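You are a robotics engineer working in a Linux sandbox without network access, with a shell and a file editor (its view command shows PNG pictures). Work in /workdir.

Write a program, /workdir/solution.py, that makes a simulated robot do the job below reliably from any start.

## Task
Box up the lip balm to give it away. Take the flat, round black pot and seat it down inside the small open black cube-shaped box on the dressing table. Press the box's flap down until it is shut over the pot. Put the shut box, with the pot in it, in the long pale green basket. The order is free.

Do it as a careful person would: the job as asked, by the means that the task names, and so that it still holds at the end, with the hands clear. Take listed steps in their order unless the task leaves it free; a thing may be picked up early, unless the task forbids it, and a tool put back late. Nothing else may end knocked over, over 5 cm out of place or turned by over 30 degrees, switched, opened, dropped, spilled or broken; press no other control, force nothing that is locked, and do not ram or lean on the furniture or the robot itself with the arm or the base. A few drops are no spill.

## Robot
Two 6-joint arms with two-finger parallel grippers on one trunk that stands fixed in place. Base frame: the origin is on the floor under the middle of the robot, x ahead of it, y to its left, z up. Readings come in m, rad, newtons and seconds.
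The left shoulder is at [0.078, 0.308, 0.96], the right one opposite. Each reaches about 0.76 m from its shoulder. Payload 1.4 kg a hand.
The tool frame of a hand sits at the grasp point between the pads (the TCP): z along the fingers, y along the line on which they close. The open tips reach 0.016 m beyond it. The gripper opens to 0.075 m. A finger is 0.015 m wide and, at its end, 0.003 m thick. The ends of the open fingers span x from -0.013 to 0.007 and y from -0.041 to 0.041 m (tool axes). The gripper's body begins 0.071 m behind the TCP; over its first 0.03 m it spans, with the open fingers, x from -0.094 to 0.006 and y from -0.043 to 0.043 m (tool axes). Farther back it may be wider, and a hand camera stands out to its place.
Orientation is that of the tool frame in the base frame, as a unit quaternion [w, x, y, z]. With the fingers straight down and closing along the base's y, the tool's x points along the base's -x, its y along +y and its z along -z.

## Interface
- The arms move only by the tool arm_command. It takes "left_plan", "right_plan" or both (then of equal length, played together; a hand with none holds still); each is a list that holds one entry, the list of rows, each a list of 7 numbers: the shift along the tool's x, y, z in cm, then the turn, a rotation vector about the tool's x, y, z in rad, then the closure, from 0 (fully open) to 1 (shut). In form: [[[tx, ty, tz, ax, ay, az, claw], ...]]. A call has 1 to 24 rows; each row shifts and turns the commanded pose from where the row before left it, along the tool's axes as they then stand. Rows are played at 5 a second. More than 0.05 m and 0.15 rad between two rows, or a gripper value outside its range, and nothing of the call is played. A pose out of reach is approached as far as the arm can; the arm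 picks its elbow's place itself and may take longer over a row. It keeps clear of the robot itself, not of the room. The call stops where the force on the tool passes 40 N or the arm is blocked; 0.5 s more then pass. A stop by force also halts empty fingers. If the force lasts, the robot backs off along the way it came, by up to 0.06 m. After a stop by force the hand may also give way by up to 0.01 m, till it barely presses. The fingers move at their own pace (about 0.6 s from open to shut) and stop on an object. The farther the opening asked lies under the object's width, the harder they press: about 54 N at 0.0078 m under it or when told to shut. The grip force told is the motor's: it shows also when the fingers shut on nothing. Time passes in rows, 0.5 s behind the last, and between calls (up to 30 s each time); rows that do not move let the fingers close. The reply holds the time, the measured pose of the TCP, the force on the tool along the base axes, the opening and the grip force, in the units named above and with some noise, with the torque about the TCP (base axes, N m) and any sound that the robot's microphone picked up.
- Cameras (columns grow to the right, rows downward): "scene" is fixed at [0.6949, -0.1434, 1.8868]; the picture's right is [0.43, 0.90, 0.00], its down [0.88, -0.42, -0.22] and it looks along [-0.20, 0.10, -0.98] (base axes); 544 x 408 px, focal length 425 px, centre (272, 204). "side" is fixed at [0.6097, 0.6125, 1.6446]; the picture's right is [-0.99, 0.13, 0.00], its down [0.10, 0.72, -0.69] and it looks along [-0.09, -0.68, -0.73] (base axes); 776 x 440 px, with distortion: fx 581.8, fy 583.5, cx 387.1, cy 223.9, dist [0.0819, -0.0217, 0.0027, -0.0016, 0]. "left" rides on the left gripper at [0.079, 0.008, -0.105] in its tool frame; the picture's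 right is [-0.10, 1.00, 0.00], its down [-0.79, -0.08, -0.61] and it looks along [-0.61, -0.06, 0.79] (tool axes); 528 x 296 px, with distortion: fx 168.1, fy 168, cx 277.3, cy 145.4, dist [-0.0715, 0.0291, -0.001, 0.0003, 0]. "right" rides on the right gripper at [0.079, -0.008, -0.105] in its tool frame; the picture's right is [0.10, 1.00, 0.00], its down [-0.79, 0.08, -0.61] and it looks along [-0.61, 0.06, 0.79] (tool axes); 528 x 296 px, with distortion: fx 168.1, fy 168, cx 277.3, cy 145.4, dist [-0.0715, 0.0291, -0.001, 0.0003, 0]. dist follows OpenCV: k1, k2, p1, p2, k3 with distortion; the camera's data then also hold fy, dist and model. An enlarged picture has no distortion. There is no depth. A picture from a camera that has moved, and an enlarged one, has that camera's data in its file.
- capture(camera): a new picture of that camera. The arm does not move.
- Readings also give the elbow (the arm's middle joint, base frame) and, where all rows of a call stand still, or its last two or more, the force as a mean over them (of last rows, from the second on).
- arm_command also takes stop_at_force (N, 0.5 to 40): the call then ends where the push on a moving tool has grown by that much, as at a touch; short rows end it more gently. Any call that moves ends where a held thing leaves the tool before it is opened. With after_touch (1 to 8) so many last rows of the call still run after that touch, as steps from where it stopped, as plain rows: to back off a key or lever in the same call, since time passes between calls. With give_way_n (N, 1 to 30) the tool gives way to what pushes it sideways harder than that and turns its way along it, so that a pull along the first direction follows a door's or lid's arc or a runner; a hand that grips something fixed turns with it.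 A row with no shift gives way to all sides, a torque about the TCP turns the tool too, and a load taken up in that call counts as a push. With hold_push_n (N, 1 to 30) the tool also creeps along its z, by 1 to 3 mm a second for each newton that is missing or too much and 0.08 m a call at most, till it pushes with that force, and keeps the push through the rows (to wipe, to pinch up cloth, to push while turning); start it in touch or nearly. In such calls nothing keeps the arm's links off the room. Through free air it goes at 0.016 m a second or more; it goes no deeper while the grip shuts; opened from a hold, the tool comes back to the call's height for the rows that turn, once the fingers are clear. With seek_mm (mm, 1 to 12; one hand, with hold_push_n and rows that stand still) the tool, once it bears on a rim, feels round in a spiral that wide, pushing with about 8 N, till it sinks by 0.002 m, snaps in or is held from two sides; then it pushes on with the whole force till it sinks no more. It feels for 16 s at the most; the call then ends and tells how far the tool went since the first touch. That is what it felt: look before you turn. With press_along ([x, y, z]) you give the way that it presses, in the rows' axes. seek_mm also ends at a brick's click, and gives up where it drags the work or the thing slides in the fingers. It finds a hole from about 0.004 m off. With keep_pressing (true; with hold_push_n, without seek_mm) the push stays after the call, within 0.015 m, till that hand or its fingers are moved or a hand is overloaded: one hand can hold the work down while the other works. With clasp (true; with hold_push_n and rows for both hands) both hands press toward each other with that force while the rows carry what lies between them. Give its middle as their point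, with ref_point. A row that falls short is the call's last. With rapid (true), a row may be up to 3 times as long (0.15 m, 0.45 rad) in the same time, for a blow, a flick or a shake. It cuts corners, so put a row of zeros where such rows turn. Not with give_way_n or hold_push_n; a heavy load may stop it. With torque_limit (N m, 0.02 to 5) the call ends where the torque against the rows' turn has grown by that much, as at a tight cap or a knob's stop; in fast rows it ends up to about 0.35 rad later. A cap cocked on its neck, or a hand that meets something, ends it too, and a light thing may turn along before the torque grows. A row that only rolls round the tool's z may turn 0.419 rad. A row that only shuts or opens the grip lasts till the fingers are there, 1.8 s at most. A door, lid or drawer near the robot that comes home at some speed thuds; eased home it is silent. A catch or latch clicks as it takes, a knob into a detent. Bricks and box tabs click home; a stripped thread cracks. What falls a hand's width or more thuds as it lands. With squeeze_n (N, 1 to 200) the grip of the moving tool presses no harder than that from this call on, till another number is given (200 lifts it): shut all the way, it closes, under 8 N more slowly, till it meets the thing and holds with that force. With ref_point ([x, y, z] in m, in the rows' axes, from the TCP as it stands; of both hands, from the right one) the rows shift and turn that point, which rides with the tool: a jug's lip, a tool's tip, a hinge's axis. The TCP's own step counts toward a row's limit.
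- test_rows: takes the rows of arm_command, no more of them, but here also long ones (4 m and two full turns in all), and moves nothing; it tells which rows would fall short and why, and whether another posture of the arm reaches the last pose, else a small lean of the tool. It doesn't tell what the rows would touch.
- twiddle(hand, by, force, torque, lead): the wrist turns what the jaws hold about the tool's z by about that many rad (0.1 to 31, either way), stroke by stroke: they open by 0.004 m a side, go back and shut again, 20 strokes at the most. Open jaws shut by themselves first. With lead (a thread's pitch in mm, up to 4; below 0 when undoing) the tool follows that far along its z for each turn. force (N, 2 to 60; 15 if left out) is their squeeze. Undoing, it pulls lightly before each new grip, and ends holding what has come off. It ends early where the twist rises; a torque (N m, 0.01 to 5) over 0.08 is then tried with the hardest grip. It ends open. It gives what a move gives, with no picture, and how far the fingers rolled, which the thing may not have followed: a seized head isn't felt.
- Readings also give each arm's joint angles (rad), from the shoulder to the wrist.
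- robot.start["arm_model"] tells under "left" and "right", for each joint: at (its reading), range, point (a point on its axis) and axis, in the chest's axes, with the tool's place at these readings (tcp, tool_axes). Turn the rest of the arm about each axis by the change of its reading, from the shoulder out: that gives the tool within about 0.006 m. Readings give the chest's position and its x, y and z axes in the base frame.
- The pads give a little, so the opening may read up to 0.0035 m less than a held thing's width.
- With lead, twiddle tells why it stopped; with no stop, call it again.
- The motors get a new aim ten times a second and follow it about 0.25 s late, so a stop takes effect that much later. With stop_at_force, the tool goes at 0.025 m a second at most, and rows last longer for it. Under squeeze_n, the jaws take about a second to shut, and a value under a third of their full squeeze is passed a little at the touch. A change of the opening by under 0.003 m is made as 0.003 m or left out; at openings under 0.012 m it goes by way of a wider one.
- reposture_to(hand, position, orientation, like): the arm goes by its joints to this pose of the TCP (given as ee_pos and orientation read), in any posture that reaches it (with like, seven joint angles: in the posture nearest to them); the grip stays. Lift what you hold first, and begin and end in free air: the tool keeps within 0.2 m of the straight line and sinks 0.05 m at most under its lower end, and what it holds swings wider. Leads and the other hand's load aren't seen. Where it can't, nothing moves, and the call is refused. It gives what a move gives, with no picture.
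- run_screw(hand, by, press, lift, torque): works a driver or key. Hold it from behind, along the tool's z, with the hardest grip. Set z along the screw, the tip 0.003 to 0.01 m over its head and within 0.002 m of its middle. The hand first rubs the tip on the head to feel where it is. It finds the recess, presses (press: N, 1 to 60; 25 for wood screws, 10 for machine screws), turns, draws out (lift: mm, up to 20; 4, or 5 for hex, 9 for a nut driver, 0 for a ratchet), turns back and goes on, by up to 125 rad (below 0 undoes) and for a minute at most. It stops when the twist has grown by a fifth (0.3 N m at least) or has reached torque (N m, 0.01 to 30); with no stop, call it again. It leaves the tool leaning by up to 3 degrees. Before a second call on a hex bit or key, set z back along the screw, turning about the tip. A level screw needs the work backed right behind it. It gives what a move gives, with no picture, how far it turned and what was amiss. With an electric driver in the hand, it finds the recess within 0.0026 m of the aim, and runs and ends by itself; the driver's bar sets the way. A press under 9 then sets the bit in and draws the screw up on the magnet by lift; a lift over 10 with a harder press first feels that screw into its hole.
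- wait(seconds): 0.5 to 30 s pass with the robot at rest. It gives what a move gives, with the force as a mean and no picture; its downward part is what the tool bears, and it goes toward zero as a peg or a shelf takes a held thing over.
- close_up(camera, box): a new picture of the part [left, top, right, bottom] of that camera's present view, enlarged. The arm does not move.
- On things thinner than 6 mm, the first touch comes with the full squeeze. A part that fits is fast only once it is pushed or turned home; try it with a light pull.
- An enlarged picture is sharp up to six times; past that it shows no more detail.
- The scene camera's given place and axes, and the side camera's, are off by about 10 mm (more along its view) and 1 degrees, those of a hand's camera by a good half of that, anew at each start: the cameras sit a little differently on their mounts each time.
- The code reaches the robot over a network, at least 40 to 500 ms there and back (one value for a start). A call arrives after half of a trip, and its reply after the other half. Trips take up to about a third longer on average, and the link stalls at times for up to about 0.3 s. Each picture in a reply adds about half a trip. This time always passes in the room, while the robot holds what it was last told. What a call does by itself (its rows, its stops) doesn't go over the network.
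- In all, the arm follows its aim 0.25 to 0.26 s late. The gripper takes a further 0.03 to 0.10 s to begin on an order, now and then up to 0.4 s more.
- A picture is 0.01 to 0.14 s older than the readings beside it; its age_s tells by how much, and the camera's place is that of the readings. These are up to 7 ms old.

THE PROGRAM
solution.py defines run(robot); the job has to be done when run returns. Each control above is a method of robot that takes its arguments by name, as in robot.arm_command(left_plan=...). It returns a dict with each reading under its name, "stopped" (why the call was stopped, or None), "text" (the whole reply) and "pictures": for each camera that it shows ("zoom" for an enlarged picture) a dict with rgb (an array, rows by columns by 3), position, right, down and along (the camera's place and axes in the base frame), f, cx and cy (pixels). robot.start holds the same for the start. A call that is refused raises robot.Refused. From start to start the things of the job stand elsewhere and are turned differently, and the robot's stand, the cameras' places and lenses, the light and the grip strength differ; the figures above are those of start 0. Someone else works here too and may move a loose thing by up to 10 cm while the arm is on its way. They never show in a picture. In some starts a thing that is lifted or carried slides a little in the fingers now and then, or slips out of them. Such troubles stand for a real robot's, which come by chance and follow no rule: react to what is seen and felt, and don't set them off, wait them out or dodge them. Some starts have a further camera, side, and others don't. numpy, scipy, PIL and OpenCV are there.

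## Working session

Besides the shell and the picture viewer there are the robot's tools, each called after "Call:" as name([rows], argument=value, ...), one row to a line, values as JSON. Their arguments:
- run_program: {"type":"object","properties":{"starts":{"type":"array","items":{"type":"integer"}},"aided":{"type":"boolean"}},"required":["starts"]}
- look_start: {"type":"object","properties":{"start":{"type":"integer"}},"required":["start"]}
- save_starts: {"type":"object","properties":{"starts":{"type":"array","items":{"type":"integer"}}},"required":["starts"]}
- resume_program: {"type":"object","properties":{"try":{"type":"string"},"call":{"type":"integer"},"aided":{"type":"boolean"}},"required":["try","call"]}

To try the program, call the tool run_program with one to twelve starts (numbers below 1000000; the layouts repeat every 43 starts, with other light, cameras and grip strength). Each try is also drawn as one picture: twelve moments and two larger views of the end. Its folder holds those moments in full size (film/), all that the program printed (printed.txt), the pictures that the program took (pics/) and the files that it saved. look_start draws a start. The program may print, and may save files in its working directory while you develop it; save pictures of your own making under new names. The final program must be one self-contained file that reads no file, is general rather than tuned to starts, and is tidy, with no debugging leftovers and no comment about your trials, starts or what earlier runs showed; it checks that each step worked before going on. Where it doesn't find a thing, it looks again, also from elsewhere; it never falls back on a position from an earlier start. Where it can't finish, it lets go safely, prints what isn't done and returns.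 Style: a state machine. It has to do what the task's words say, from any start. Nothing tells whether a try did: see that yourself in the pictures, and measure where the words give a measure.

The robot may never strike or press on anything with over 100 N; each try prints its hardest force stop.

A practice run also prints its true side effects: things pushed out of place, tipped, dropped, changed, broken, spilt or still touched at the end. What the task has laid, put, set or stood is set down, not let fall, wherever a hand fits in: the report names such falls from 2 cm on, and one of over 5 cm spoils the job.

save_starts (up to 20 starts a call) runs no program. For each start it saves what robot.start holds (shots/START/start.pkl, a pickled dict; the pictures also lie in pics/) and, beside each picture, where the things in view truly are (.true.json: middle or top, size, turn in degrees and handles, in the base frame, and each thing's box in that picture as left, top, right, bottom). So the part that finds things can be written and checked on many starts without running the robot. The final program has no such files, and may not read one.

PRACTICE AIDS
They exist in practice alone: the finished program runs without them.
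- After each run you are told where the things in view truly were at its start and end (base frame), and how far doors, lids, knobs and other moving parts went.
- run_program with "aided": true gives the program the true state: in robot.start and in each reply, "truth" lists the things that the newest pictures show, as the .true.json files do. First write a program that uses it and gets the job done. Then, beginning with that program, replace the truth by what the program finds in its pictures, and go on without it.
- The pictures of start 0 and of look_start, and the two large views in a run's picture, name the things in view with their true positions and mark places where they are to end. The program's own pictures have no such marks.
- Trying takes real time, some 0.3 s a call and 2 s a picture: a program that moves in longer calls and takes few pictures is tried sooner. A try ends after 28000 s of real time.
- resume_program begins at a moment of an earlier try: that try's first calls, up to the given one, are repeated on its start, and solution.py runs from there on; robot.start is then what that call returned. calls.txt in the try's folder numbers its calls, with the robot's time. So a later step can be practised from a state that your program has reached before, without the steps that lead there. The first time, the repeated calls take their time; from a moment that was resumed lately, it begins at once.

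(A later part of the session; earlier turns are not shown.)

```bash
cd /workdir; cat src/50_plan.py
```

```text
# ------------------------------------------------------------------ planning
# A plan's cost grows as reach and clearance get tight; it is infinite where they give out.

SPARE, TIGHT_SPARE, LET_GO = 0.028, 0.011, 0.008
Plan = namedtuple("Plan", "cost arm grip width spare goal", defaults=[np.inf, None, None, None, SPARE, None])
PITCHES = np.radians([10, 20, 25, 30, 35, 40, 45, 50, 55, 60, 65])
SWINGS = np.radians(np.arange(-60, 61, 10))
SKEWS = np.radians([0, -10, 10, -20, 20, -30, 30])
TILTS = np.radians([0, -5, 5, -10, 10, -16, 16])
ONE_MOVE = 1.5
POT_DEPTH = 0.015
POT_HOVER, BOX_HOVER, BASKET_HOVER, SEAT_HOVER = 0.05, 0.035, 0.07, 0.085


def hand_points(opening):
    """Points all over the fingers, the gripper's body and its camera."""
    levels = np.array([16, 13, 7, 1, -5, -11, -20, -29, -38, -50, -62]) / 1000
    _, front, back, inner, outer = (np.interp(-levels, -FINGER[:, 0], column) for column in FINGER.T)
    fingers = [np.stack([front + (back - front) * part, side * (opening / 2 + face), levels], 1)
               for part in (0, 0.3, 0.65, 1) for face in (inner, outer) for side in (-1, 1)]
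    body = corners([-0.094, -0.045, 0.006], np.linspace(-1, 1, 5) * (opening / 2 + 0.03), [-0.071, -0.1])
    stalk = corners([0.02, 0.04, 0.06], [-0.01, 0.01], [-0.116])
    camera = corners([0.073, 0.097], [-0.019, 0, 0.019], [-0.129, -0.105])
    return np.vstack(fingers + [body, stalk, camera])


def laden(grip, opening):
    """The hand's points together with those of its load, save for the load's foot."""
    sides = [-BOX_HALF, 0, BOX_HALF]
    return np.vstack([hand_points(opening), carry(inverse(grip), corners(sides, sides, [0.012, BOX_HEIGHT]))])


def hand_at(x, y, z, heading, pitch):
    """The tool's pose with the fingertips' lowest corner at this place."""
    R = tool_axes(heading, pitch)
    return frame(R, np.stack(np.broadcast_arrays(x, y, z), -1) - R @ FINGERTIP)


def pitch_of(T):
    return np.pi - tilt_of(T)


def pinch(margin, plenty):
    return np.where(margin > 0.0015, np.maximum(plenty / np.maximum(margin, 0.0015) - 1, 0), np.inf)


def cheapest(plans):
    return min(plans, key=lambda plan: plan.cost, default=Plan())


def pot_grip(heading, pitch, depth=POT_DEPTH, short=0.0015):
    return hand_at(-short * np.cos(heading), -short * np.sin(heading), POT_HEIGHT - depth, heading, pitch)


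def box_grips(width):
    """Kinds of grip across the box or on one wall, heading along x, and a cost for each."""
    if width == WALL_WIDTH:
        pitch, height, inset = grid(PITCHES, [0.029, 0.032, 0.035], [0, 0.004, 0.008])
        return hand_at(inset, 0, height, 0, pitch), (pitch / 1.2) ** 2 + height * 60 + 2 * (height > 0.033)
    tips = np.vstack([corners([-0.008, -0.004, 0, 0.008], [0], [0.018, 0.026, 0.032]),
                      corners([-0.015, -0.012], [0], [0.032, 0.035])])
    pitch, tip = grid(PITCHES, np.arange(len(tips)))
    inset, _, height = tips[tip].T
    liking = (pitch / 1.2) ** 2 + ((height - 0.022) / 0.012) ** 2 + (inset / 0.012) ** 2
    return hand_at(inset, 0, height, 0, pitch), liking


def flap_path(angle):
    """Where the fingertip goes, in the box's frame: behind the flap and round with it till it is shut."""
    arc = [HINGE + 0.037 * flap_axes(a)[0] for a in np.linspace(angle, 0, int(angle / 0.2) + 2)]
    behind = flap_axes(angle)[1]
    return np.array([arc[0] + 0.018 * np.r_[behind[:2], max(behind[2], 0.1)]] + arc)


class Planner:
    def __init__(self, table):
        self.table, self.placings = table, {}

    def rate(self, arm, poses, points, blocks, hover, plenty=0.012, slack=0):
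        """The cost of coming down to each of these poses from `hover` above it."""
        poses = np.stack([arm.above(poses, hover * part) for part in (0, 0.3, 1)], 1)
        cost = pinch(arm.joints_for(poses)[1].min(1), plenty)
        for some in np.array_split(np.flatnonzero(cost < np.inf), len(cost) // 300 + 1):
            gaps = self.table.gaps(carry(poses[some], points), blocks)
            cost[some] += pinch(gaps.min(1) + slack, 0.01).sum(1)
        return cost + (wrap(yaw_of(poses[:, 0]) + np.pi - arm.bearing(poses[:, 0, :3, 3])) / 1.2) ** 2

    def route(self, arm, goal, points, blocks):
        """Joint angles on the way to a goal, with the shoulder raised no more than it takes to keep clear."""
        best = -np.inf, None
        for first, last in sorted(zip(*grid(*[[0, 0.04, 0.08, 0.13, 0.2, 0.3]] * 2)), key=sum):
            stops = np.array([arm.q, arm.q - SHOULDER * first, goal - SHOULDER * last, goal])
            poses = arm.pose_at(np.vstack([np.linspace(a, b, n) for a, b, n in zip(stops, stops[1:], (5, 40, 5))]))
            gaps = self.table.gaps(carry(poses, points), blocks)
            away = np.linalg.norm(poses[:, None, :2, 3] - poses[[0, -1], :2, 3], axis=-1)
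            needed = np.minimum((gaps[[0, -1]] + 0.15 * away[..., None]).min(1), 0.022)
            best = max(best, ((gaps - needed).min(), stops[1:]), key=lambda pair: pair[0])
            if best[0] > -0.002:
                break
        return best[1]

    @staticmethod
    def vantage(arm, place, way):
        """A pose from which the hand's camera has a good view of a place; there are three ways."""
        back, height, pitch, swing = [(0.09, 0.13, 0.5, 0), (0.05, 0.15, 0.3, 0.5), (0.12, 0.12, 0.65, -0.5)][way]
        heading, more = arm.bearing(place) + swing, np.arange(0, 0.3, 0.01)
        poses = hand_at(place[0] - (back + more) * np.cos(heading), place[1] - (back + more) * np.sin(heading),
                        TABLE + height, heading, pitch + more)
        return poses[np.minimum(arm.joints_for(poses)[1], 0.012).argmax()]

    def lookout(self, arm, pose, thing, hover, blocks):
        """A pose over this one, and much like it, from which the hand's camera has a clear view of a thing.
        Till the thing is seen in its place, the whole hand had best stay higher than it."""
        up, back, nod = grid(np.linspace(0, 0.075, 6), np.linspace(0, 0.06, 5), np.linspace(0, 0.48, 7))
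        over, heading = arm.above(pose, hover), yaw_of(pose) + np.pi
        x, y, z = carry(over, FINGERTIP[None])[0]
        poses = hand_at(x - back * np.cos(heading), y - back * np.sin(heading), z + up, heading, pitch_of(over) - nod)
        joints, room = arm.joints_for(poses)
        points = carry(poses, hand_points(arm.opening))
        cost = abs(joints - arm.joints_for(pose)[0]).sum(1) + 4 * self.table.hidden(poses @ arm.mount, thing.place)
        cost += 150 * np.maximum(thing.peak + 0.014 - points[..., 2].min(1), 0)
        return poses[np.argmin(cost + pinch(room, 0.003) + pinch(self.table.gaps(points, blocks), 0.004).sum(1))]

    def take_pot(self, arm, pot, blocks):
        """The best grip on the pot for each pitch. Near a wall the fingers open less and reach less far."""
        swing, pitch = grid(np.radians(np.arange(-100, 101, 10)), PITCHES)
        heading, plans = arm.bearing(pot[:3, 3]) + swing - yaw_of(pot), []
        usual, shallow = pot_grip(heading, pitch), pot_grip(heading, pitch, 0.012, 0.004)
        ways = (usual, SPARE, 0, 0), (usual, TIGHT_SPARE, 0, 2), (shallow, TIGHT_SPARE, 0.003, 6)
        for grips, spare, slack, extra in ways:
            points = np.vstack([hand_points(POT_WIDTH + spare), hand_points(POT_WIDTH + spare / 3)])
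            costs = self.rate(arm, pot @ grips, points, blocks, POT_HOVER, slack=slack)
            costs += ((pitch - 0.5) / 0.5) ** 2 + extra
            plans += [Plan(cost, arm, grip, POT_WIDTH, spare) for cost, grip in zip(costs, grips)]
        return [cheapest(plans[first::len(PITCHES)]) for first in range(len(PITCHES))]

    def seat_pot(self, arm, box, angle, pitches=PITCHES):
        """The best way down into the box, as a heading in the box's frame, for each pitch."""
        swing, pitch = grid(SWINGS, pitches)
        heading = arm.bearing(box[:3, 3]) + swing - yaw_of(box)
        poses = box @ raised(pot_grip(heading, pitch), BOX_HEIGHT + POT_DEPTH - POT_HEIGHT + 0.002)
        cost = self.rate(arm, poses, hand_points(POT_WIDTH + LET_GO), box_blocks(box, angle)[:1], SEAT_HOVER, 0.02)
        cost[cost < np.inf] += 5 * self.table.hidden(poses[cost < np.inf] @ arm.mount, box[:3, 3])
        cost = (cost + 2 * swing ** 2).reshape(len(SWINGS), -1)
        return cost.min(0), heading.reshape(cost.shape)[cost.argmin(0), 0]

    def pack(self, arm, takings, box, angle):
        seatings = self.seat_pot(arm, box, angle)[0]
        return cheapest(plan._replace(cost=plan.cost + 2 * cost) for plan, cost in zip(takings, seatings))

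    def shut(self, arm, box, angle):
        """How to hold the closed fingers that press the flap down; `grip` is their path."""
        swing, pitch = grid(SWINGS[::2], PITCHES[1:])
        tips = flap_path(angle)
        paths = hand_at(*tips.T, (arm.bearing(box[:3, 3]) + swing - yaw_of(box))[:, None], pitch[:, None])
        points = hand_points(0.002)
        cost = np.maximum(self.rate(arm, box @ paths[:, 0], points, box_blocks(box, angle), BOX_HOVER),
                          self.rate(arm, box @ paths[:, -1], points, [], BOX_HOVER)) + ((pitch - 0.5) / 0.5) ** 2
        return Plan(cost.min(), arm, paths[cost.argmin()])

    def take_box(self, arm, box, angle, blocks, extra=0):
        """The best grip on the box for each face and pitch. From the side, an open
        flap is in the way of a grip across the box, so the front wall is pinched."""
        plans = []
        for face in range(4):
            width = WALL_WIDTH if face % 2 and angle > 0 else BOX_WIDTH
            kinds, liking = box_grips(width)
            grips = upright((width - BOX_WIDTH) / 2, 0, 0, face * np.pi / 2 + SKEWS) @ kinds[:, None]
            cost = self.rate(arm, box @ grips.reshape(-1, 4, 4), hand_points(width + SPARE),
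                             box_blocks(box, angle, width == WALL_WIDTH) + blocks, BOX_HOVER)
            cost = cost.reshape(len(kinds), -1) + (liking + extra)[:, None] + (SKEWS / 0.14) ** 2
            if width == BOX_WIDTH:
                # Fingers that end short of the corner they meet would squeeze the box away.
                corner = BOX_HALF * (abs(np.sin(SKEWS)) - np.cos(SKEWS))
                cost += 5 * pinch(carry(kinds, FINGERTIP[None])[..., 0] - corner, 0.006)
            for c, poses in zip(cost.reshape(len(PITCHES), -1), grips.reshape(len(PITCHES), -1, 4, 4)):
                plans.append(Plan(c.min(), arm, poses[c.argmin()], width))
        return [plan for plan in plans if plan.cost < np.inf]

    def put_in_basket(self, way):
        """Where in the basket the box is best set down when held this way."""
        along, side, askew, drop = grid(np.linspace(-0.075, 0.075, 7), np.arange(4) * np.pi / 2,
                                        np.radians([0, -9, 9]), [0, 0.012])
        goals = self.table.basket.pose @ upright(along, 0, BASKET_FLOOR + drop, side + askew)
        cost = self.rate(way.arm, goals @ way.grip, laden(way.grip, BOX_WIDTH + LET_GO), [], BASKET_HOVER) + 250 * drop
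        return way._replace(cost=way.cost + cost.min(), goal=goals[cost.argmin()])

    def put_back(self, way, origin, blocks):
        """Where to set a load down again: where it came from, or on bare table near there."""
        goals = np.concatenate([origin[None], self.stands([], {})[0]])
        far = np.linalg.norm(goals[:, :2, 3] - origin[:2, 3], axis=1) / 0.05
        some = np.argsort(far + pinch(way.arm.joints_for(goals @ way.grip)[1], 0.012))[:60]
        points = laden(way.grip, way.width + LET_GO)
        cost = far[some] + self.rate(way.arm, goals[some] @ way.grip, points, blocks, BOX_HOVER)
        return way._replace(cost=way.cost + cost.min(), goal=goals[some[cost.argmin()]])

    def deliver(self, arm, box):
        if arm not in self.placings:
            grips = box_grips(BOX_WIDTH)[0]
            self.placings[arm] = np.array([self.put_in_basket(Plan(0, arm, grip)).cost for grip in grips])
        if self.placings[arm].min() == np.inf:
            return Plan()
        return cheapest(self.take_box(arm, box, 0, [], self.placings[arm]))

    @property
    def least_placing(self):
        return min((cost.min() for cost in self.placings.values()), default=0)

    def work_left(self, arms, takings, box, angle):
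        """The cost of the rest of the job, were the box to stand here."""
        cost = cheapest(self.pack(arm, takings[arm], box, angle) for arm in takings).cost if takings else 0
        if cost < np.inf and angle > 0:
            cost += cheapest(self.shut(arm, box, angle) for arm in arms).cost
        return cost + cheapest(self.deliver(arm, box) for arm in arms).cost if cost < np.inf else cost

    def stands(self, arms, takings):
        """Poses for the box on bare table, and a rough cost of working on it there."""
        x, y, yaw = grid(np.arange(0.36, 0.75, 0.015), np.arange(-0.4, 0.4, 0.02), np.radians(np.arange(0, 360, 15)))
        poses = upright(x, y, TABLE, yaw)
        places = poses[:, :3, 3]
        free = self.table.free_around(places)
        rough = 2 * pinch(free - 0.037, 0.02) + np.maximum(0.1 - free, 0) * 10
        for arm in arms:
            rough = rough + (np.maximum(np.linalg.norm(places[:, :2] - arm.base[:2], axis=1) - 0.54, 0) / 0.06) ** 2
        if takings:
            packer = min(takings, key=lambda arm: cheapest(takings[arm]).cost)
            rough = rough + (wrap(yaw - packer.bearing(places)) / 0.7) ** 2
        return poses[rough < 40], rough[rough < 40]

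    def move_box(self, arms, takings, box, angle, blocks):
        grips = [plan for arm in arms for plan in self.take_box(arm, box, angle, blocks)]
        return self.best_stand(arms, takings, grips, angle, blocks) if grips else Plan()

    def best_stand(self, arms, takings, grips, angle, blocks):
        """Where to carry the box with one of these grips, for the rest of the job to go best."""
        goals, rough = self.stands(arms, takings)
        estimate = np.array([plan.cost + pinch(plan.arm.joints_for(goals @ plan.grip)[1], 0.012) for plan in grips])
        points, plans = [laden(plan.grip, plan.width + SPARE) for plan in grips], []
        for index in np.argsort(estimate.min(0) + rough)[:600]:
            goal, ways = goals[index], []
            for i in estimate[:, index].argsort()[:5]:
                cost = self.rate(grips[i].arm, (goal @ grips[i].grip)[None], points[i], blocks, BOX_HOVER)[0]
                ways.append(grips[i]._replace(cost=grips[i].cost + cost, goal=goal))
            carrying = cheapest(ways)
            if carrying.cost < np.inf:
                # A poor stand is no dead end: the box can be moved on from there.
                rest = min(self.work_left(arms, takings, goal, angle), self.least_placing + ONE_MOVE * 3 + rough[index])
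                plans.append(carrying._replace(cost=carrying.cost + rough[index] / 2 + rest))
            if len(plans) == 20:
                break
        return cheapest(plans)
```

```bash
cd /workdir; cat src/60_job.py; cat src/x_log.py; cat mk.sh tr.sh pick.py
```

```text
# ------------------------------------------------------------------- the job

Load = namedtuple("Load", "arm thing width held")
Sighting = namedtuple("Sighting", "share thing filled")
ANY_FLAP = np.radians([0, 20, 45, 75, 105, 130, 155])
MOST_SETBACKS, MOST_MOVES = 10, 4


def good(found):
    return found.hits >= 30 and found.share >= 0.5


def merits(fits):
    return np.array([found.share + 2 * found.flap for found in fits])


def levelled(pose, z):
    return upright(*pose[:2, 3], z, yaw_of(pose))


class Job:
    """The state machine. Each state does its step, checks it, and returns the next state."""

    def __init__(self, robot):
        self.robot = robot
        self.arms = [Arm(robot, "left"), Arm(robot, "right")]
        self.table = self.planner = self.plan = self.pot = self.box = self.last_box = self.load = None
        self.packed = self.pressed = self.shut = self.delivered = False
        self.setbacks = self.moves = 0
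        self.trouble = None

    def run(self):
        state = self.survey
        while state:
            try:
                state = state()
            except (Trouble, self.robot.Refused) as trouble:
                self.trouble, self.setbacks = trouble, self.setbacks + 1
                if isinstance(trouble, Slipped):
                    self.load = None
                state = self.recover if self.setbacks < MOST_SETBACKS else self.give_up

    # ---- states

    def survey(self):
        """Map the table with the arms out of the way."""
        for arm in self.arms:
            self.park(arm)
        picture = self.robot.capture(camera="scene")["pictures"]["scene"]
        view = View(picture, camera_pose(picture))
        self.last_box, self.pot, self.box = self.box or self.last_box, None, None
        self.table = Table(view)
        self.planner = Planner(self.table)
        self.spot_things(view, partial(close_up, self.robot, "scene", view.pose), 0)
        return self.search if self.missing() else self.take_stock

    def search(self):
        """Look from elsewhere for what the scene camera does not show."""
        for eye in self.other_eyes():
            self.spot_things(eye([0.62, 0, TABLE], 9), eye, 0.025)
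            if not self.missing():
                return self.take_stock
        raise Trouble(f"the {self.missing()} is not in sight")

    def take_stock(self):
        self.delivered = self.packed and self.shut and self.table.basket.holds(self.box.place)
        if self.delivered:
            return self.finish
        if self.shut and not self.packed:
            self.trouble = "the flap fell shut on the empty box"
            return self.give_up
        self.recognise_box()
        lost = any(arm.seen_at is None for arm in self.arms)
        return self.get_bearings if lost or self.box.votes is not None else self.choose

    def get_bearings(self):
        """Tie the arms to the map at the box, and see on which side its hinge is."""
        by_distance = sorted(self.arms, key=lambda arm: np.linalg.norm(self.box.place - arm.base))
        for arm in by_distance:
            if arm.seen_at is None or self.box.votes is not None:
                self.inspect(arm, self.box)
                self.park(arm)
        self.box.votes = None
        return self.survey

    def choose(self):
        """Take the next step where the box stands, or move it first if that is better."""
        planner, box = self.planner, self.box
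        takings = self.takings()
        if self.pot and not takings:
            raise Trouble("no hand can get at the pot")
        cost = planner.work_left(self.arms, takings, box.pose, box.angle) + 10 * isinstance(self.trouble, Awkward)
        self.trouble = None
        if self.moves < MOST_MOVES and cost > planner.least_placing + ONE_MOVE + 1:
            self.plan = planner.move_box(self.arms, takings, box.pose, box.angle, self.blocks(box))
            if self.plan.cost + ONE_MOVE * (1 + self.moves / 3) < cost:
                return self.move_box
        if self.pot:
            state, plans = self.fetch_pot, [planner.pack(arm, takings[arm], box.pose, box.angle) for arm in takings]
        elif not self.shut:
            state, plans = self.shut_flap, [planner.shut(arm, box.pose, box.angle) for arm in self.arms]
        else:
            state, plans = self.deliver, [planner.deliver(arm, box.pose) for arm in self.arms]
        self.plan = self.feasible(cheapest(plans), "work on the box")
        return state

    def move_box(self):
        arm, box, takings = self.plan.arm, self.box, self.takings()
        self.inspect(arm, box)
        self.take(self.plan, box, BOX_HOVER)
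        self.moves += 1
        plan = self.planner.best_stand(self.arms, takings, self.ways_held(), box.angle, self.blocks(box))
        self.set_down(self.feasible(plan, "stand the box elsewhere"), BOX_HOVER, SPARE)
        return self.survey

    def fetch_pot(self):
        arm = self.plan.arm
        self.inspect(arm, self.box)
        self.inspect(arm, self.pot)
        takings = self.planner.take_pot(arm, self.pot.pose, self.box.blocks())
        plan = self.planner.pack(arm, takings, self.box.pose, self.box.angle)
        self.take(self.feasible(plan, "bring the pot into the box"), self.pot, POT_HOVER)
        return self.seat_pot

    def seat_pot(self):
        """The camera is least sure how far ahead the pot sits in the fingers, so later tries aim off that way."""
        arm, box = self.load.arm, self.box
        for count, ahead in enumerate([0, 0.0025, -0.0025, 0.005]):
            self.travel(arm, arm.above(self.over_box(), SEAT_HOVER))
            self.feel_load()
            self.travel(arm, arm.above(self.over_box(), 0.04))
            self.look(arm, box, far=count == 0, touched=count > 0)
            arm.descend(arm.above(self.over_box(), 0.011))
            base = self.load.held[:3, 3] - ahead * np.cross([0, 1, 0], self.load.held[:3, 2])
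            if self.line_up_pot(base) and self.lower_pot(base):
                self.let_go(LET_GO, 0.06, slant=-0.5 * box.pose[:3, 0])
                self.packed, self.pot = True, None
                return self.survey
            arm.rise(0.04)
        raise Awkward("the pot does not go into the box")

    def shut_flap(self):
        arm, box = self.plan.arm, self.box
        self.inspect(arm, box)
        arm.grip(0.002)
        for _ in range(3):
            path = self.feasible(self.planner.shut(arm, box.pose, box.angle), "press the flap").grip
            self.travel(arm, arm.above(box.pose @ path[-1], 0.06))
            self.look(arm, box)
            path = box.pose @ path
            self.travel(arm, arm.above(path[0], 0.022))
            arm.descend(path[0])
            self.pressed, arm.clicked = True, False
            arm.follow(raised(path[1:], 0.001))
            while not arm.clicked and arm.lead[1] < 0.035 and arm.pose[2, 3] > path[-1, 2, 3] - 0.007:
                arm.dip(0.006)
            arm.rise(0.05)
            self.look(arm, box, touched=True, angles=ANY_FLAP, toward_shut=0.35 if arm.clicked else 0.06)
            if box.angle < (0.3 if arm.clicked else 0.05):
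                self.shut, box.angle = True, 0
                return self.survey
        raise Awkward("the flap does not stay shut")

    def deliver(self):
        arm, box, basket = self.plan.arm, self.box, self.table.basket
        self.inspect(arm, basket)
        self.inspect(arm, box)
        self.planner = Planner(self.table)
        self.take(self.feasible(self.planner.deliver(arm, box.pose), "deliver the box"), box, BOX_HOVER)
        plan = self.in_basket()
        self.travel(arm, arm.above(plan.goal @ plan.grip, BASKET_HOVER))
        self.look(arm, basket)
        self.feel_load()
        self.set_down(self.in_basket(), BASKET_HOVER, LET_GO)
        return self.survey

    def recover(self):
        """Put back what is held, get the hands clear, and start over from a new survey."""
        if self.load and self.holds():
            thing = self.load.thing
            self.load.arm.rise(0.03)
            plan = cheapest(self.planner.put_back(way, thing.pose, self.blocks(thing)) for way in self.ways_held())
            self.set_down(self.feasible(plan, f"put the {thing.name} back"), BASKET_HOVER, LET_GO)
        self.load = None
        if isinstance(self.trouble, Unseen):
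            self.box.votes = np.zeros(4)
            for arm in self.arms:
                arm.forget()
        return self.survey

    def give_up(self):
        for step in [self.recover, self.lay_down] + [partial(self.park, arm) for arm in self.arms]:
            with suppress(Trouble, self.robot.Refused):
                step()
        steps = {"put the pot in the box": self.packed, "shut the flap": self.shut,
                 "put the box in the green basket": self.delivered}
        print(f"Not done: {'; '.join(step for step, done in steps.items() if not done)}. Last, {self.trouble}.")

    def finish(self):
        print("Done: the pot is in the shut box, and the box is in the green basket.")

    # ---- seeing

    def missing(self):
        found = {"green basket": self.table.basket, "box": self.box, "pot": self.pot or self.packed}
        return " and the ".join(name for name, thing in found.items() if not thing)

    def other_eyes(self):
        """Further ways to get a view of a point: the side camera, then each hand's from high up."""
        if "side" in self.robot.start["pictures"]:
            yield partial(close_up, self.robot, "side", camera_pose(self.robot.start["pictures"]["side"]))
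        for arm in self.arms:
            arm.grip(FULL_OPENING)
            for heading in (-0.75 * arm.side, 0):
                out = arm.base[:2] + 0.45 * np.array([np.cos(heading), np.sin(heading)])
                self.travel(arm, hand_at(*out, TABLE + 0.19, heading, 0.3))
                yield arm.view_map
            self.park(arm)

    def spot_things(self, view, eye, doubt):
        """Put on the map what a view shows and is not on it yet; `eye` gives close-ups."""
        table, top = self.table, self.table.inward > 0
        found = {}
        if table.basket is None:
            score, pose = find_green_basket(view, top)
            table.basket = Basket(pose, doubt) if score > 0.02 else None
        spots = list(dark_spots(view, top))
        if self.last_box and all(np.linalg.norm(spot - self.last_box.place) > 0.012 for spot in spots):
            spots.append(self.last_box.place)
        for spot in spots:
            sighting = self.identify(eye(spot + 0.025 * UP, 0.16), spot, doubt)
            if sighting.share > max(0.66, found.get(sighting.thing.name, sighting._replace(share=0)).share):
                found[sighting.thing.name] = sighting
        if "pot" in found and not self.pot:
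            self.pot = found["pot"].thing
        if "box" in found:
            self.box = self.box or found["box"].thing
            self.shut = self.box.angle == 0
            if found["box"].filled is not None and not self.pressed:
                self.packed = found["box"].filled
        self.packed = self.packed and not self.pot
        table.mark_clutter(filter(None, [self.pot, self.box]))

    def identify(self, view, spot, doubt):
        """Tell the pot from the open and the shut box in a close-up of a dark spot."""
        view.cover(self.table.walls_between(view.pose[:3, 3], spot), 2)
        turned = upright(*spot, np.radians(np.arange(0, 360, 15)))
        ajar = self.last_box.angle if self.last_box and self.last_box.angle else FLAP_OPEN
        box = self.last_box or Box(None)
        body = max((box.fit(view, pose, angle, 0.012, 0.015) for angle, poses in ((ajar, turned), (0, turned[:6]))
                    for pose in poses), key=lambda found: found.share)
        poses = (body.pose if body.hits else turned[0]) @ QUARTERS
        fits = [box.fit(view, pose, angle, 0.002, 0.015) for pose, angle in zip([*poses, poses[0]], [ajar] * 4 + [0])]
        fits.append(Pot(None).fit(view, turned[0], 0, 0.012, 0.015))
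        favour = np.eye(6)[4] * np.select([self.shut, self.pressed, self.packed], [0.1, -0.1, -0.3], -1)
        best = np.argmax(merits(fits) + favour)
        share = fits[best].share + favour[best]
        if fits[best].hits < 40:
            return Sighting(0, Pot(None), None)
        middle = view.project(carry(fits[best].pose, 0.025 * UP[None]))
        floor = self.table.floor_at(spot)
        pose = upright(*view.on_level(middle, floor + 0.025)[0, :2], floor, yaw_of(fits[best].pose))
        thing = (Pot if best == 5 else Box)(pose, doubt)
        thing.angle = ajar if best < 4 else 0
        if best >= 4:
            return Sighting(share, thing, None)
        thing.votes = np.roll(merits(fits[:4]), -best) / 2
        return Sighting(share, thing, Box.filled(view, fits[best].pose))

    def recognise_box(self):
        """A box that stands where it was left has its hinge where it was."""
        box, last = self.box, self.last_box
        if last is None:
            return
        change = wrap(yaw_of(last.pose) - yaw_of(box.pose))
        if np.linalg.norm(box.place - last.place) > 0.02 + box.spread[0] or abs(wrap(change, np.pi / 2)) > 0.3:
            for arm in self.arms:
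                arm.forget()
        elif last.votes is None:
            box.pose, box.votes = box.pose @ QUARTERS[round(change / (np.pi / 2)) % 4], None

    def inspect(self, arm, thing):
        """Look at a thing from well above, and from elsewhere if it isn't made out."""
        for other in self.arms:
            if other is not arm:
                self.park(other)
        if arm.closure > 0:
            arm.grip(FULL_OPENING)
        angles = None
        if thing is self.box and self.packed and not self.shut:
            angles = ANY_FLAP if self.pressed else ANY_FLAP[ANY_FLAP > 1]
        for way in np.roll(range(3), -(self.setbacks // 2)):
            self.travel(arm, self.planner.vantage(arm, thing.place, way))
            if not arm.calibrated:
                arm.calibrate()
            with suppress(Unseen):
                if arm.calibrated:
                    return self.look(arm, thing, far=True, angles=angles)
        raise Unseen(f"the {arm.name} camera does not find the {thing.name}")

    def sight(self, arm, thing, guesses, spread, tilt=0.05):
        """A close-up by a hand's camera, and the fit of each guess (pose, angle) in it."""
        back = inverse(arm.pose)
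        view = arm.view(carry(back @ thing.pose, np.array([[0, 0, thing.height / 2]]))[0], thing.span + 2 * spread)
        if self.load:
            view.cover(placed(self.load.held, self.load.thing.shape_at(self.load.thing.angle)), 4)
        return [thing.fit(view, back @ pose, angle, spread, tilt) for pose, angle in guesses]

    def look(self, arm, thing, far=False, touched=False, angles=None, toward_shut=0, tilt=0.05):
        """Bring the arm's bearings and the thing's place up to date from where the hand is."""
        votes = np.zeros(1) if thing.votes is None else thing.votes
< truncated lines 314-350 >
        """Check that the load is still held, and see how it sits in the fingers."""
        arm, thing, width, held = self.load
        found = self.see_load()
        if self.holds() and not good(found):
            arm.rise(0.04)
            found = self.see_load()
        if not self.holds() or not good(found):
            if width == WALL_WIDTH:
                # The fingers cannot tell a pinched wall from nothing, so they open just clear of the rim.
                arm.descend(raised(thing.pose @ inverse(held), 0.015))
                self.let_go(SPARE, 0.06)
            raise Trouble(f"the {thing.name} is not held properly")
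        self.load = self.load._replace(held=found.pose)
        if carry(inverse(found.pose), FINGERTIP[None])[0, 2] > thing.top - 0.003:
            raise Trouble(f"the {thing.name} has slid to the very fingertips")

    # ---- moving

    def blocks(self, *left_out):
        return [part for thing in (self.pot, self.box) if thing and thing not in left_out for part in thing.blocks()]

    def takings(self):
        """The hands that can take the pot, with their grips on it."""
        takings = {arm: self.planner.take_pot(arm, self.pot.pose, self.box.blocks()) for arm in self.arms if self.pot}
        return {arm: grips for arm, grips in takings.items() if cheapest(grips).cost < np.inf}

    @staticmethod
    def feasible(plan, purpose):
        if plan.cost == np.inf:
            raise Awkward(f"there is no way to {purpose}")
        return plan

    def travel(self, arm, pose):
        goal, room = arm.joints_for(pose)
        if room < -0.003:
            raise Trouble(f"a pose is out of the {arm.name} arm's reach")
        self.travel_joints(arm, goal)

    def travel_joints(self, arm, goal):
        points, blocks = hand_points(arm.opening), self.blocks()
        if self.load:
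            points = np.vstack([laden(inverse(self.load.held), arm.opening), self.load.held[:3, 3]])
            blocks = self.blocks(self.load.thing)
        arm.run_joints(self.planner.route(arm, goal, points, blocks) if self.planner else [goal])

    def park(self, arm):
        if abs(arm.q - PARKED).max() > 0.1:
            if carry(arm.pose, FINGERTIP[None])[0, 2] < TABLE + 0.07:
                arm.grip(min(arm.opening + LET_GO, FULL_OPENING))
                arm.rise(0.06)
            self.travel_joints(arm, PARKED)

    def take(self, plan, thing, hover):
        arm = plan.arm
        arm.grip(plan.width + plan.spare)
        self.travel(arm, self.planner.lookout(arm, thing.pose @ plan.grip, thing, hover, self.blocks()))
        self.look(arm, thing)
        goal = thing.pose @ plan.grip
        if np.linalg.norm(arm.pose[:2, 3] - goal[:2, 3]) > 0.012 or pitch_of(arm.pose) < pitch_of(goal) - 0.03:
            self.travel(arm, arm.above(goal, hover))
        arm.descend(arm.above(goal, 0.008))
        if self.table.hidden((arm.pose @ arm.mount)[None], thing.place)[0] < 0.3:
            with suppress(Unclear):
                self.look(arm, thing, tilt=0.004)
        goal = thing.pose @ plan.grip
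        arm.descend(goal)
        arm.settle(FINGERTIP, carry(goal, FINGERTIP[None])[0], 0.002, 3)
        for squeeze in thing.squeezes:
            arm.grip(0, squeeze)
        # The closing fingers turn the thing square and bring what they pinch between them.
        held = inverse(arm.pose) @ thing.pose @ upright(0, 0, 0, wrap(yaw_of(plan.grip), np.pi / 2))
        pinched = carry(held, np.array([[-BOX_HALF * (plan.width == WALL_WIDTH), 0, 0.02]]))[0]
        self.load = Load(arm, thing, plan.width, moved(held, [0, -pinched[1], 0]))
        if not self.holds():
            raise Trouble(f"the fingers missed the {thing.name}")
        arm.rise(0.06 if thing is self.pot else 0.03)
        self.feel_load()

    def ways_held(self):
        """The grip as it is, and with the load tipped a little about the line between the fingers."""
        arm, _, width, held = self.load
        grip = inverse(held)
        tipped = [from_step(np.r_[0, 0, BOX_HALF * abs(tilt), grip[:3, 1] * tilt]) @ grip for tilt in TILTS]
        return [Plan((tilt / 0.1) ** 2, arm, grip, width) for tilt, grip in zip(TILTS, tipped)]

    def set_down(self, plan, hover, more):
        arm, thing, _, held = self.load
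        self.travel(arm, arm.above(plan.goal @ plan.grip, hover))
        arm.descend(plan.goal @ plan.grip)
        thing.pose = levelled(arm.pose @ held, self.table.floor_at(plan.goal[:3, 3]))
        self.let_go(more, 0.07)

    def lay_down(self):
        """Lower what is still held till it touches, and let go."""
        if self.load:
            arm = self.load.arm
            height = (arm.pose @ self.load.held)[2, 3] - TABLE
            with suppress(Trouble):
                arm.run_joints([arm.q + SHOULDER * height / 0.55], stop_at_force=15)
            self.let_go(LET_GO, 0.07)

    def let_go(self, more, height, slant=0):
        arm, _, width, _ = self.load
        arm.grip(max(width, arm.opening) + more)
        self.load = None
        arm.rise(height, slant)

    def in_basket(self):
        return self.feasible(cheapest(map(self.planner.put_in_basket, self.ways_held())), "set the box in the basket")

    def over_box(self):
        """The tool's pose at which the pot's base lies level in the box's mouth."""
        grip = inverse(self.load.held)
        cost, heading = self.planner.seat_pot(self.load.arm, self.box.pose, self.box.angle, [pitch_of(grip)])
        self.feasible(Plan(cost[0]), "bring the pot into the box")
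        return self.box.pose @ upright(0, 0, BOX_HEIGHT, heading[0] - yaw_of(grip) - np.pi) @ grip

    def line_up_pot(self, base):
        """Hover just over the mouth till a fresh look shows the pot's base lined up with it."""
        arm = self.load.arm
        for count in range(7):
            self.look(arm, self.box)
            mouth = self.box.place + (BOX_HEIGHT - 0.001) * UP
            if arm.settle(base, mouth, 0.0006 + 0.0001 * count, 5, 0.013) and arm.hopping:
                return True
        return False

    def lower_pot(self, base):
        """Take the pot down till the fingers near the rim; it has gone in if the box kept its place."""
        arm, box = self.load.arm, self.box
        rim = box.place + BOX_HEIGHT * UP
        for _ in range(4):
            height = carry(arm.pose, base[None])[0, 2] - rim[2]
            if height > -0.003:
                arm.dip((height + 0.004) / 0.55)
        depth = carry(inverse(self.load.held), FINGERTIP[None])[0, 2] - 0.002
        arm.run_joints([arm.q + arm.steer(base, rim - depth * UP)])
        found = self.sight(arm, box, [(box.pose, box.angle)], 0.008)[0]
        if not good(found):
            return False
        x, y, z = carry(inverse(found.pose), base[None])[0]
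        return max(abs(x), abs(y)) < 0.0035 and z < BOX_HEIGHT - 0.004


def run(robot):
    Job(robot).run()


# ---- dev logging (not part of the final program)
import pickle,sys,time,traceback
np.set_printoptions(precision=1,suppress=True,linewidth=200)
U=np.array([1000,1000,1000,57.3,57.3,57.3]); IMS=[]; LOG=[]; DEV={'truth':{}}
def draw(view,shape,pose,covered):
    im=(255*(view.rgb/255)**.6).astype('u1').copy()
    try:
        w,n,_=outline(view,shape,pose); P=view.project(carry(pose,w@np.vstack([p.points for p in shape]))); o,c=find_edges(view,P,n,2.5)
        for p,oo,cc in zip(P,o,c): cv2.circle(im,(int(p[0]+.5),int(p[1]+.5)),1,(0,255,0) if cc and abs(oo)<.9 else (255,0,0) if cc else (0,100,255),-1)
    except Exception as e: pass
    return im
def note(im,text):
    im=cv2.resize(im,(int(im.shape[1]*222/im.shape[0]),222),interpolation=cv2.INTER_AREA)[:,:396].copy(); cv2.putText(im,f'{len(IMS)} {text}',(4,14),0,.5,(255,255,0),1); IMS.append(im)
def dump():
    for k in range(0,len(IMS),30):
        ims=IMS[k:k+30]; M=np.zeros((222*((len(ims)+4)//5),396*5,3),'u1')
        for i,im in enumerate(ims): M[222*(i//5):222*(i//5+1),396*(i%5):396*(i%5)+im.shape[1]]=im
        cv2.imwrite(f'm{k//30}.jpg',M[...,::-1])
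    pickle.dump(LOG,open('log.pkl','wb'))
FITS=[]; _fit=fit
def fit(view,shape_at,pose,angle,spread,**a):
    F=_fit(view,shape_at,pose,angle,spread,**a); FITS.append((view,shape_at,pose,angle,view.covered,F if F.hits else None,view.pose)); return F
def flush(tag):
    views=[]
    for f in FITS:
        if not any(f[0] is v for v in views): views.append(f[0])
    for v in views:
        fs=[f for f in FITS if f[0] is v]; b=max(fs,key=lambda f:f[5].share if f[5] else -1); F=b[5]
        print('    #%d %s'%(len(IMS),tag),' '.join('%.2f'%f[5].share if f[5] else '-' for f in (fs if len(fs)<12 else [b])),('hits %d fl %.0f sd %s'%(F.hits,np.degrees(F.angle),np.sqrt(np.diag(F.doubt))[:3]*1000)) if F else '')
        LOG.append(dict(n=len(IMS),tag=tag,jpg=cv2.imencode('.png',v.rgb)[1],f=v.f,c=v.centre+.5,pose=v.pose,cov=np.packbits(b[4]),guess=[(f[2],f[3]) for f in fs],fit=F and tuple(F),truth=dict(DEV['truth'])))
        note(draw(v,b[1](F.angle if F else b[3]),F.pose if F else b[2],b[4]),tag)
    FITS.clear()
def tr():
    T=DEV['truth']; return ' '.join('%s=%s'%(k.split()[-1],T[k].get('now') if 'flap' in k else (T[k].get('centre'),T[k].get('yaw'),T[k].get('tilt'))) for k in('lip balm pot','lip balm box','lip balm box flap') if k in T)
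def dd(T,arm): return 'p%.0f sw%.0f'%(np.degrees(pitch_of(T)),np.degrees(wrap(yaw_of(T)+np.pi-arm.bearing(T[:3,3]))))
def hook(cls,name,before=None,after=None):
    f=getattr(cls,name)
    def g(self,*a,**k):
        if before: before(self,*a,**k)
        try: r=f(self,*a,**k)
        except Exception as e:
            flush(name)
            if not getattr(e,'told',0): print('  !! %s in %s: %s'%(type(e).__name__,name,e)); e.told=1
            raise
        if after: after(self,r,*a,**k)
        return r
    g.__name__=name; setattr(cls,name,g)
for n in('survey','search','get_bearings','choose','move_box','fetch_pot','seat_pot','shut_flap','deliver','recover','give_up','finish'):
    hook(Job,n,lambda j,n=n:print(n.upper(),'t=%.0f real=%.0f'%(DEV.get('t',0),time.time()-DEV['t0']),('%s %.1f w=%s'%(j.plan.arm.name,j.plan.cost,j.plan.width)) if n in('move_box','fetch_pot','shut_flap','deliver') else ''))
def _id(j,r,*a):
    flush('scene'); b=j.box; print('  pot',j.pot and j.pot.place*1000,'box',b and (b.place*1000,round(np.degrees(yaw_of(b.pose))),round(np.degrees(b.angle)),b.votes is not None and b.votes*100),'packed',j.packed,'shut',j.shut,'|',tr())
hook(Job,'spot_things',after=_id)
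_fil=Box.filled
def _filled(v,p): print('    filled %.3f'%np.median(np.r_[0,v.shades(carry(p,square(.008,POT_HEIGHT)))])); return _fil(v,p)
Box.filled=staticmethod(_filled)
hook(Arm,'calibrate',after=lambda a,r:flush('cal '+a.name))
hook(Job,'sight',after=lambda j,r,arm,th,*a:flush(arm.name[0]+' '+th.name))
hook(Arm,'learn',lambda a,F,M,sp:print('      miss',to_step(inverse(M)@a.pose@F.pose)*U,'yaw %.0f'%np.degrees(yaw_of(M))))
def _fl(j): DEV['h']=j.load.held
def _fl2(j,r):
    flush('held'); g=inverse(j.load.held); print('      slid',to_step(inverse(DEV['h'])@j.load.held)*U,'tip',carry(g,FINGERTIP[None])[0]*1000,'pitch %.0f'%np.degrees(pitch_of(g)),'w %.1f'%(j.load.arm.opening*1000),tr())
hook(Job,'feel_load',_fl,_fl2)
hook(Job,'take',lambda j,p,th,h:print('  take',th.name,dd(th.pose@p.grip,p.arm),'tip',carry(p.grip,FINGERTIP[None])[0]*1000))
hook(Job,'set_down',lambda j,p,h,m:print('  set_down',p.goal[:3,3]*1000,dd(p.goal@p.grip,j.load.arm),'cost %.1f tilt %.0f'%(p.cost,np.degrees(pitch_of(p.grip)-pitch_of(inverse(j.load.held))))))
hook(Job,'let_go',lambda j,*a,**k:print('  let_go at',(j.load.arm.pose@j.load.held)[:3,3]*1000,'in box',(inverse(j.box.pose)@j.load.arm.pose@j.load.held)[:3,3]*1000))
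def _st(a,r,p,t,w,n,short=0): m=a.steer(p,t)-SHOULDER*short; print('      settle',r,np.array([m[3]*200,m[4]*200,m[1]*550]),'calls',DEV['n']-DEV['n0'])
hook(Arm,'settle',lambda a,*k:DEV.update(n0=DEV['n']),_st)
def _dip(a,r,x): j=DEV['job']; print('      dip %.1f'%(x*1000),'lead %.0f'%(a.lead[1]*1000),(inverse(j.box.pose)@a.pose@(j.load.held[:,3] if j.load else np.r_[FINGERTIP,1]))[:3]*1000,a.clicked)
hook(Arm,'dip',after=_dip)
def _lp(j,r,*a): F=LOG[-1]['fit']; print('      lowered',r,F and to_step(inverse(F[0])@j.load.held)[:3]*1000,'box moved',F and to_step(inverse(j.box.pose)@j.load.arm.pose@F[0])*U,tr())
hook(Job,'lower_pot',after=_lp)
hook(Job,'over_box',after=lambda j,r:print('  over_box',dd(r,j.load.arm),'hinge rel %.0f'%np.degrees(wrap(yaw_of(j.box.pose)-yaw_of(r)-np.pi))))
hook(Planner,'lookout',after=lambda p,r,arm,pose,th,*a:print('      lookout',dd(r,arm),'tip',(carry(r,FINGERTIP[None])[0]-th.place)*1000,'low %.0f'%(1000*(carry(r,hand_points(arm.opening))[:,2].min()-th.peak))))
def _g0(a,*k): DEV['p0']=a.pose
def _g1(a,r,o,*k):
    if o==0: print('      grip moved hand',(a.pose[:3,3]-DEV['p0'][:3,3])*1000)
hook(Arm,'grip',_g0,_g1)
class Spy:
    def __init__(s,r): s.r=r; s.start=r.start; s.Refused=r.Refused
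    def __getattr__(s,n):
        def g(**k):
            r=getattr(s.r,n)(**k); DEV['n']+=1
            if 't' in r: DEV['t']=r['t']
            if 'truth' in r and r.get('pictures'): DEV['truth']={t['name']:t for t in r['truth']}
            if n=='capture': LOG.append(dict(tag='capture',pic=r['pictures']['scene'],fit=None,truth=dict(DEV['truth'])))
            if n=='arm_command':
                ex=[l for l in r['text'].split('\n') if not l.startswith(('t:','left_','right_','chest')) and 'joints allow' not in l]
                if ex: print('   says',ex)
            return r
        return g
def run(robot):
    out=sys.stdout; sys.stdout=open('out.txt','w',buffering=1); DEV.update(t0=time.time(),n=0)
    try: DEV['job']=j=Job(Spy(robot)); j.run()
    except Exception: traceback.print_exc(file=sys.stdout)
    finally: flush('end'); dump(); print('setbacks',j.setbacks,'moves',j.moves,'delivered',j.delivered,'calls',DEV['n'],file=out)
#!/bin/bash
cd /workdir; ./build.sh 10_geom.py 20_vision.py 30_arm.py 40_survey.py 45_table.py 50_plan.py 60_job.py "$@" && python3 -c "import solution"
#!/bin/bash
# compact trace: states and troubles
for d in runs/$1_start${2:-*}; do echo "== $d"; awk '/^[A-Z_]+ t=/{ if($1!="SURVEY"&&$1!="RECOVER"&&$1!="CHOOSE") printf "%s ", tolower($1) (NF>3?"("substr($4,1,1)" "$5")":"") } /!!/{sub(/^ *!! /,""); printf "\n   !%d %s\n", NR, substr($0,1,130)} /^Done|^Not done|Traceback/{print substr($0,1,80)}' $d/out.txt | awk '{k=$0; sub(/![0-9]+ /,"",k); if(!(k in s)||s[k]<2) print; s[k]++}'; done
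# pick.py out run:start:n,n,n ...   -> montage of tiles
import sys,cv2,numpy as np
T=[]
for a in sys.argv[1:]:
    r,s,ns=a.split(':')
    for n in map(int,ns.split(',')):
        M=cv2.imread(f'/workdir/runs/{r}_start{s}/m{n//30}.jpg'); i=n%30; t=M[222*(i//5):222*(i//5+1),396*(i%5):396*(i%5+1)].copy(); cv2.putText(t,'s'+s,(4,214),0,.5,(0,0,255),1); T.append(t)
c=min(4,len(T))
while len(T)%c: T.append(T[0]*0)
cv2.imwrite('/tmp/a.png',np.vstack([np.hstack(T[k:k+c]) for k in range(0,len(T),c)]))
```

```bash
cd /workdir; sed -n 310,355p src/60_job.py; python3 - <<'E'
import cv2,numpy as np
ims=[cv2.imread(f'runs/025_start1009/pics/{n:03d}_zoom.png') for n in (70,73,76,79,86,91,92,93,94,95,96,97)]
ims=[cv2.resize((255*(i/255)**.7).astype('u1'),(400,260)) for i in ims]
cv2.imwrite('/tmp/a.png',np.vstack([np.hstack(ims[k:k+4]) for k in range(0,12,4)]))
E
```

```text
    def look(self, arm, thing, far=False, touched=False, angles=None, toward_shut=0, tilt=0.05):
        """Bring the arm's bearings and the thing's place up to date from where the hand is."""
        votes = np.zeros(1) if thing.votes is None else thing.votes
        sides, angles = grid(np.arange(len(votes)), [thing.angle] if angles is None else angles)
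        poses = thing.pose @ QUARTERS[sides]
        reach = 0.035 if arm.seen_at is None or thing.spread[0] > 0.02 else 0.015 if far else 0.008
        fits = self.sight(arm, thing, zip(poses, angles), reach, tilt)
        scores = merits(fits) + votes[sides] - 0.03 * abs(angles - thing.angle) - toward_shut * angles
        best = np.argmax(scores)
        if not good(fits[best]):
            kind = Unclear if fits[best].share > 0.25 else Unseen
            raise kind(f"the {arm.name} camera does not find the {thing.name}")
        spread = np.maximum(thing.spread, [0.008, 0.008, 0, 0, 0, 0.2]) if touched else thing.spread
        pose = arm.learn(fits[best], poses[best], spread)
        if pose is None:
            raise Unseen(f"the {thing.name} is not where it was")
        thing.pose, thing.spread = levelled(pose, thing.place[2]), np.minimum(thing.spread, Pot.spread)
        if thing is self.box:
            thing.angle = 0 if self.shut else max(fits[best].angle, 0.01)
            votes = np.roll(scores.reshape(len(votes), -1).max(1), -sides[best])
            thing.votes = votes if (votes[1:] > votes[0] - 0.5).any() else None

    def holds(self):
        return self.load.width - 0.006 < self.load.arm.opening < self.load.width + 0.016

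    def see_load(self):
        """Fit the load in the fingers: roughly, and closely as if it had just slid down."""
        arm, thing, _, held = self.load
        view = arm.view(carry(held, np.array([[0, 0, 0.02]]))[0], thing.span)
        if thing is self.pot:
            view.cover(placed(inverse(arm.pose) @ self.box.pose, box_shape(self.box.angle)), 6)
        slid = held @ upright(0, 0, np.arange(-0.012, 0.0055, 0.001), 0)
        pivoted = [from_step(np.r_[0, 0, 0, 0, pivot, 0]) @ held for pivot in thing.pivots]
        fit_from = partial(fit, view, thing.shape_at, angle=thing.angle, spread=thing.give + thing.freedom)
        fits = [fit_from(pose) for pose in [*slid[2::5], *pivoted]]
        fits += [fit_from(pose, reaches=[2.5, 2.5]) for pose in slid]
        return max(fits, key=lambda found: found.hits and
                   found.hits * found.share * (1 - 2 * tilt_of(inverse(held) @ found.pose)))

    def feel_load(self):
        """Check that the load is still held, and see how it sits in the fingers."""
        arm, thing, width, held = self.load
        found = self.see_load()
        if self.holds() and not good(found):
            arm.rise(0.04)
```

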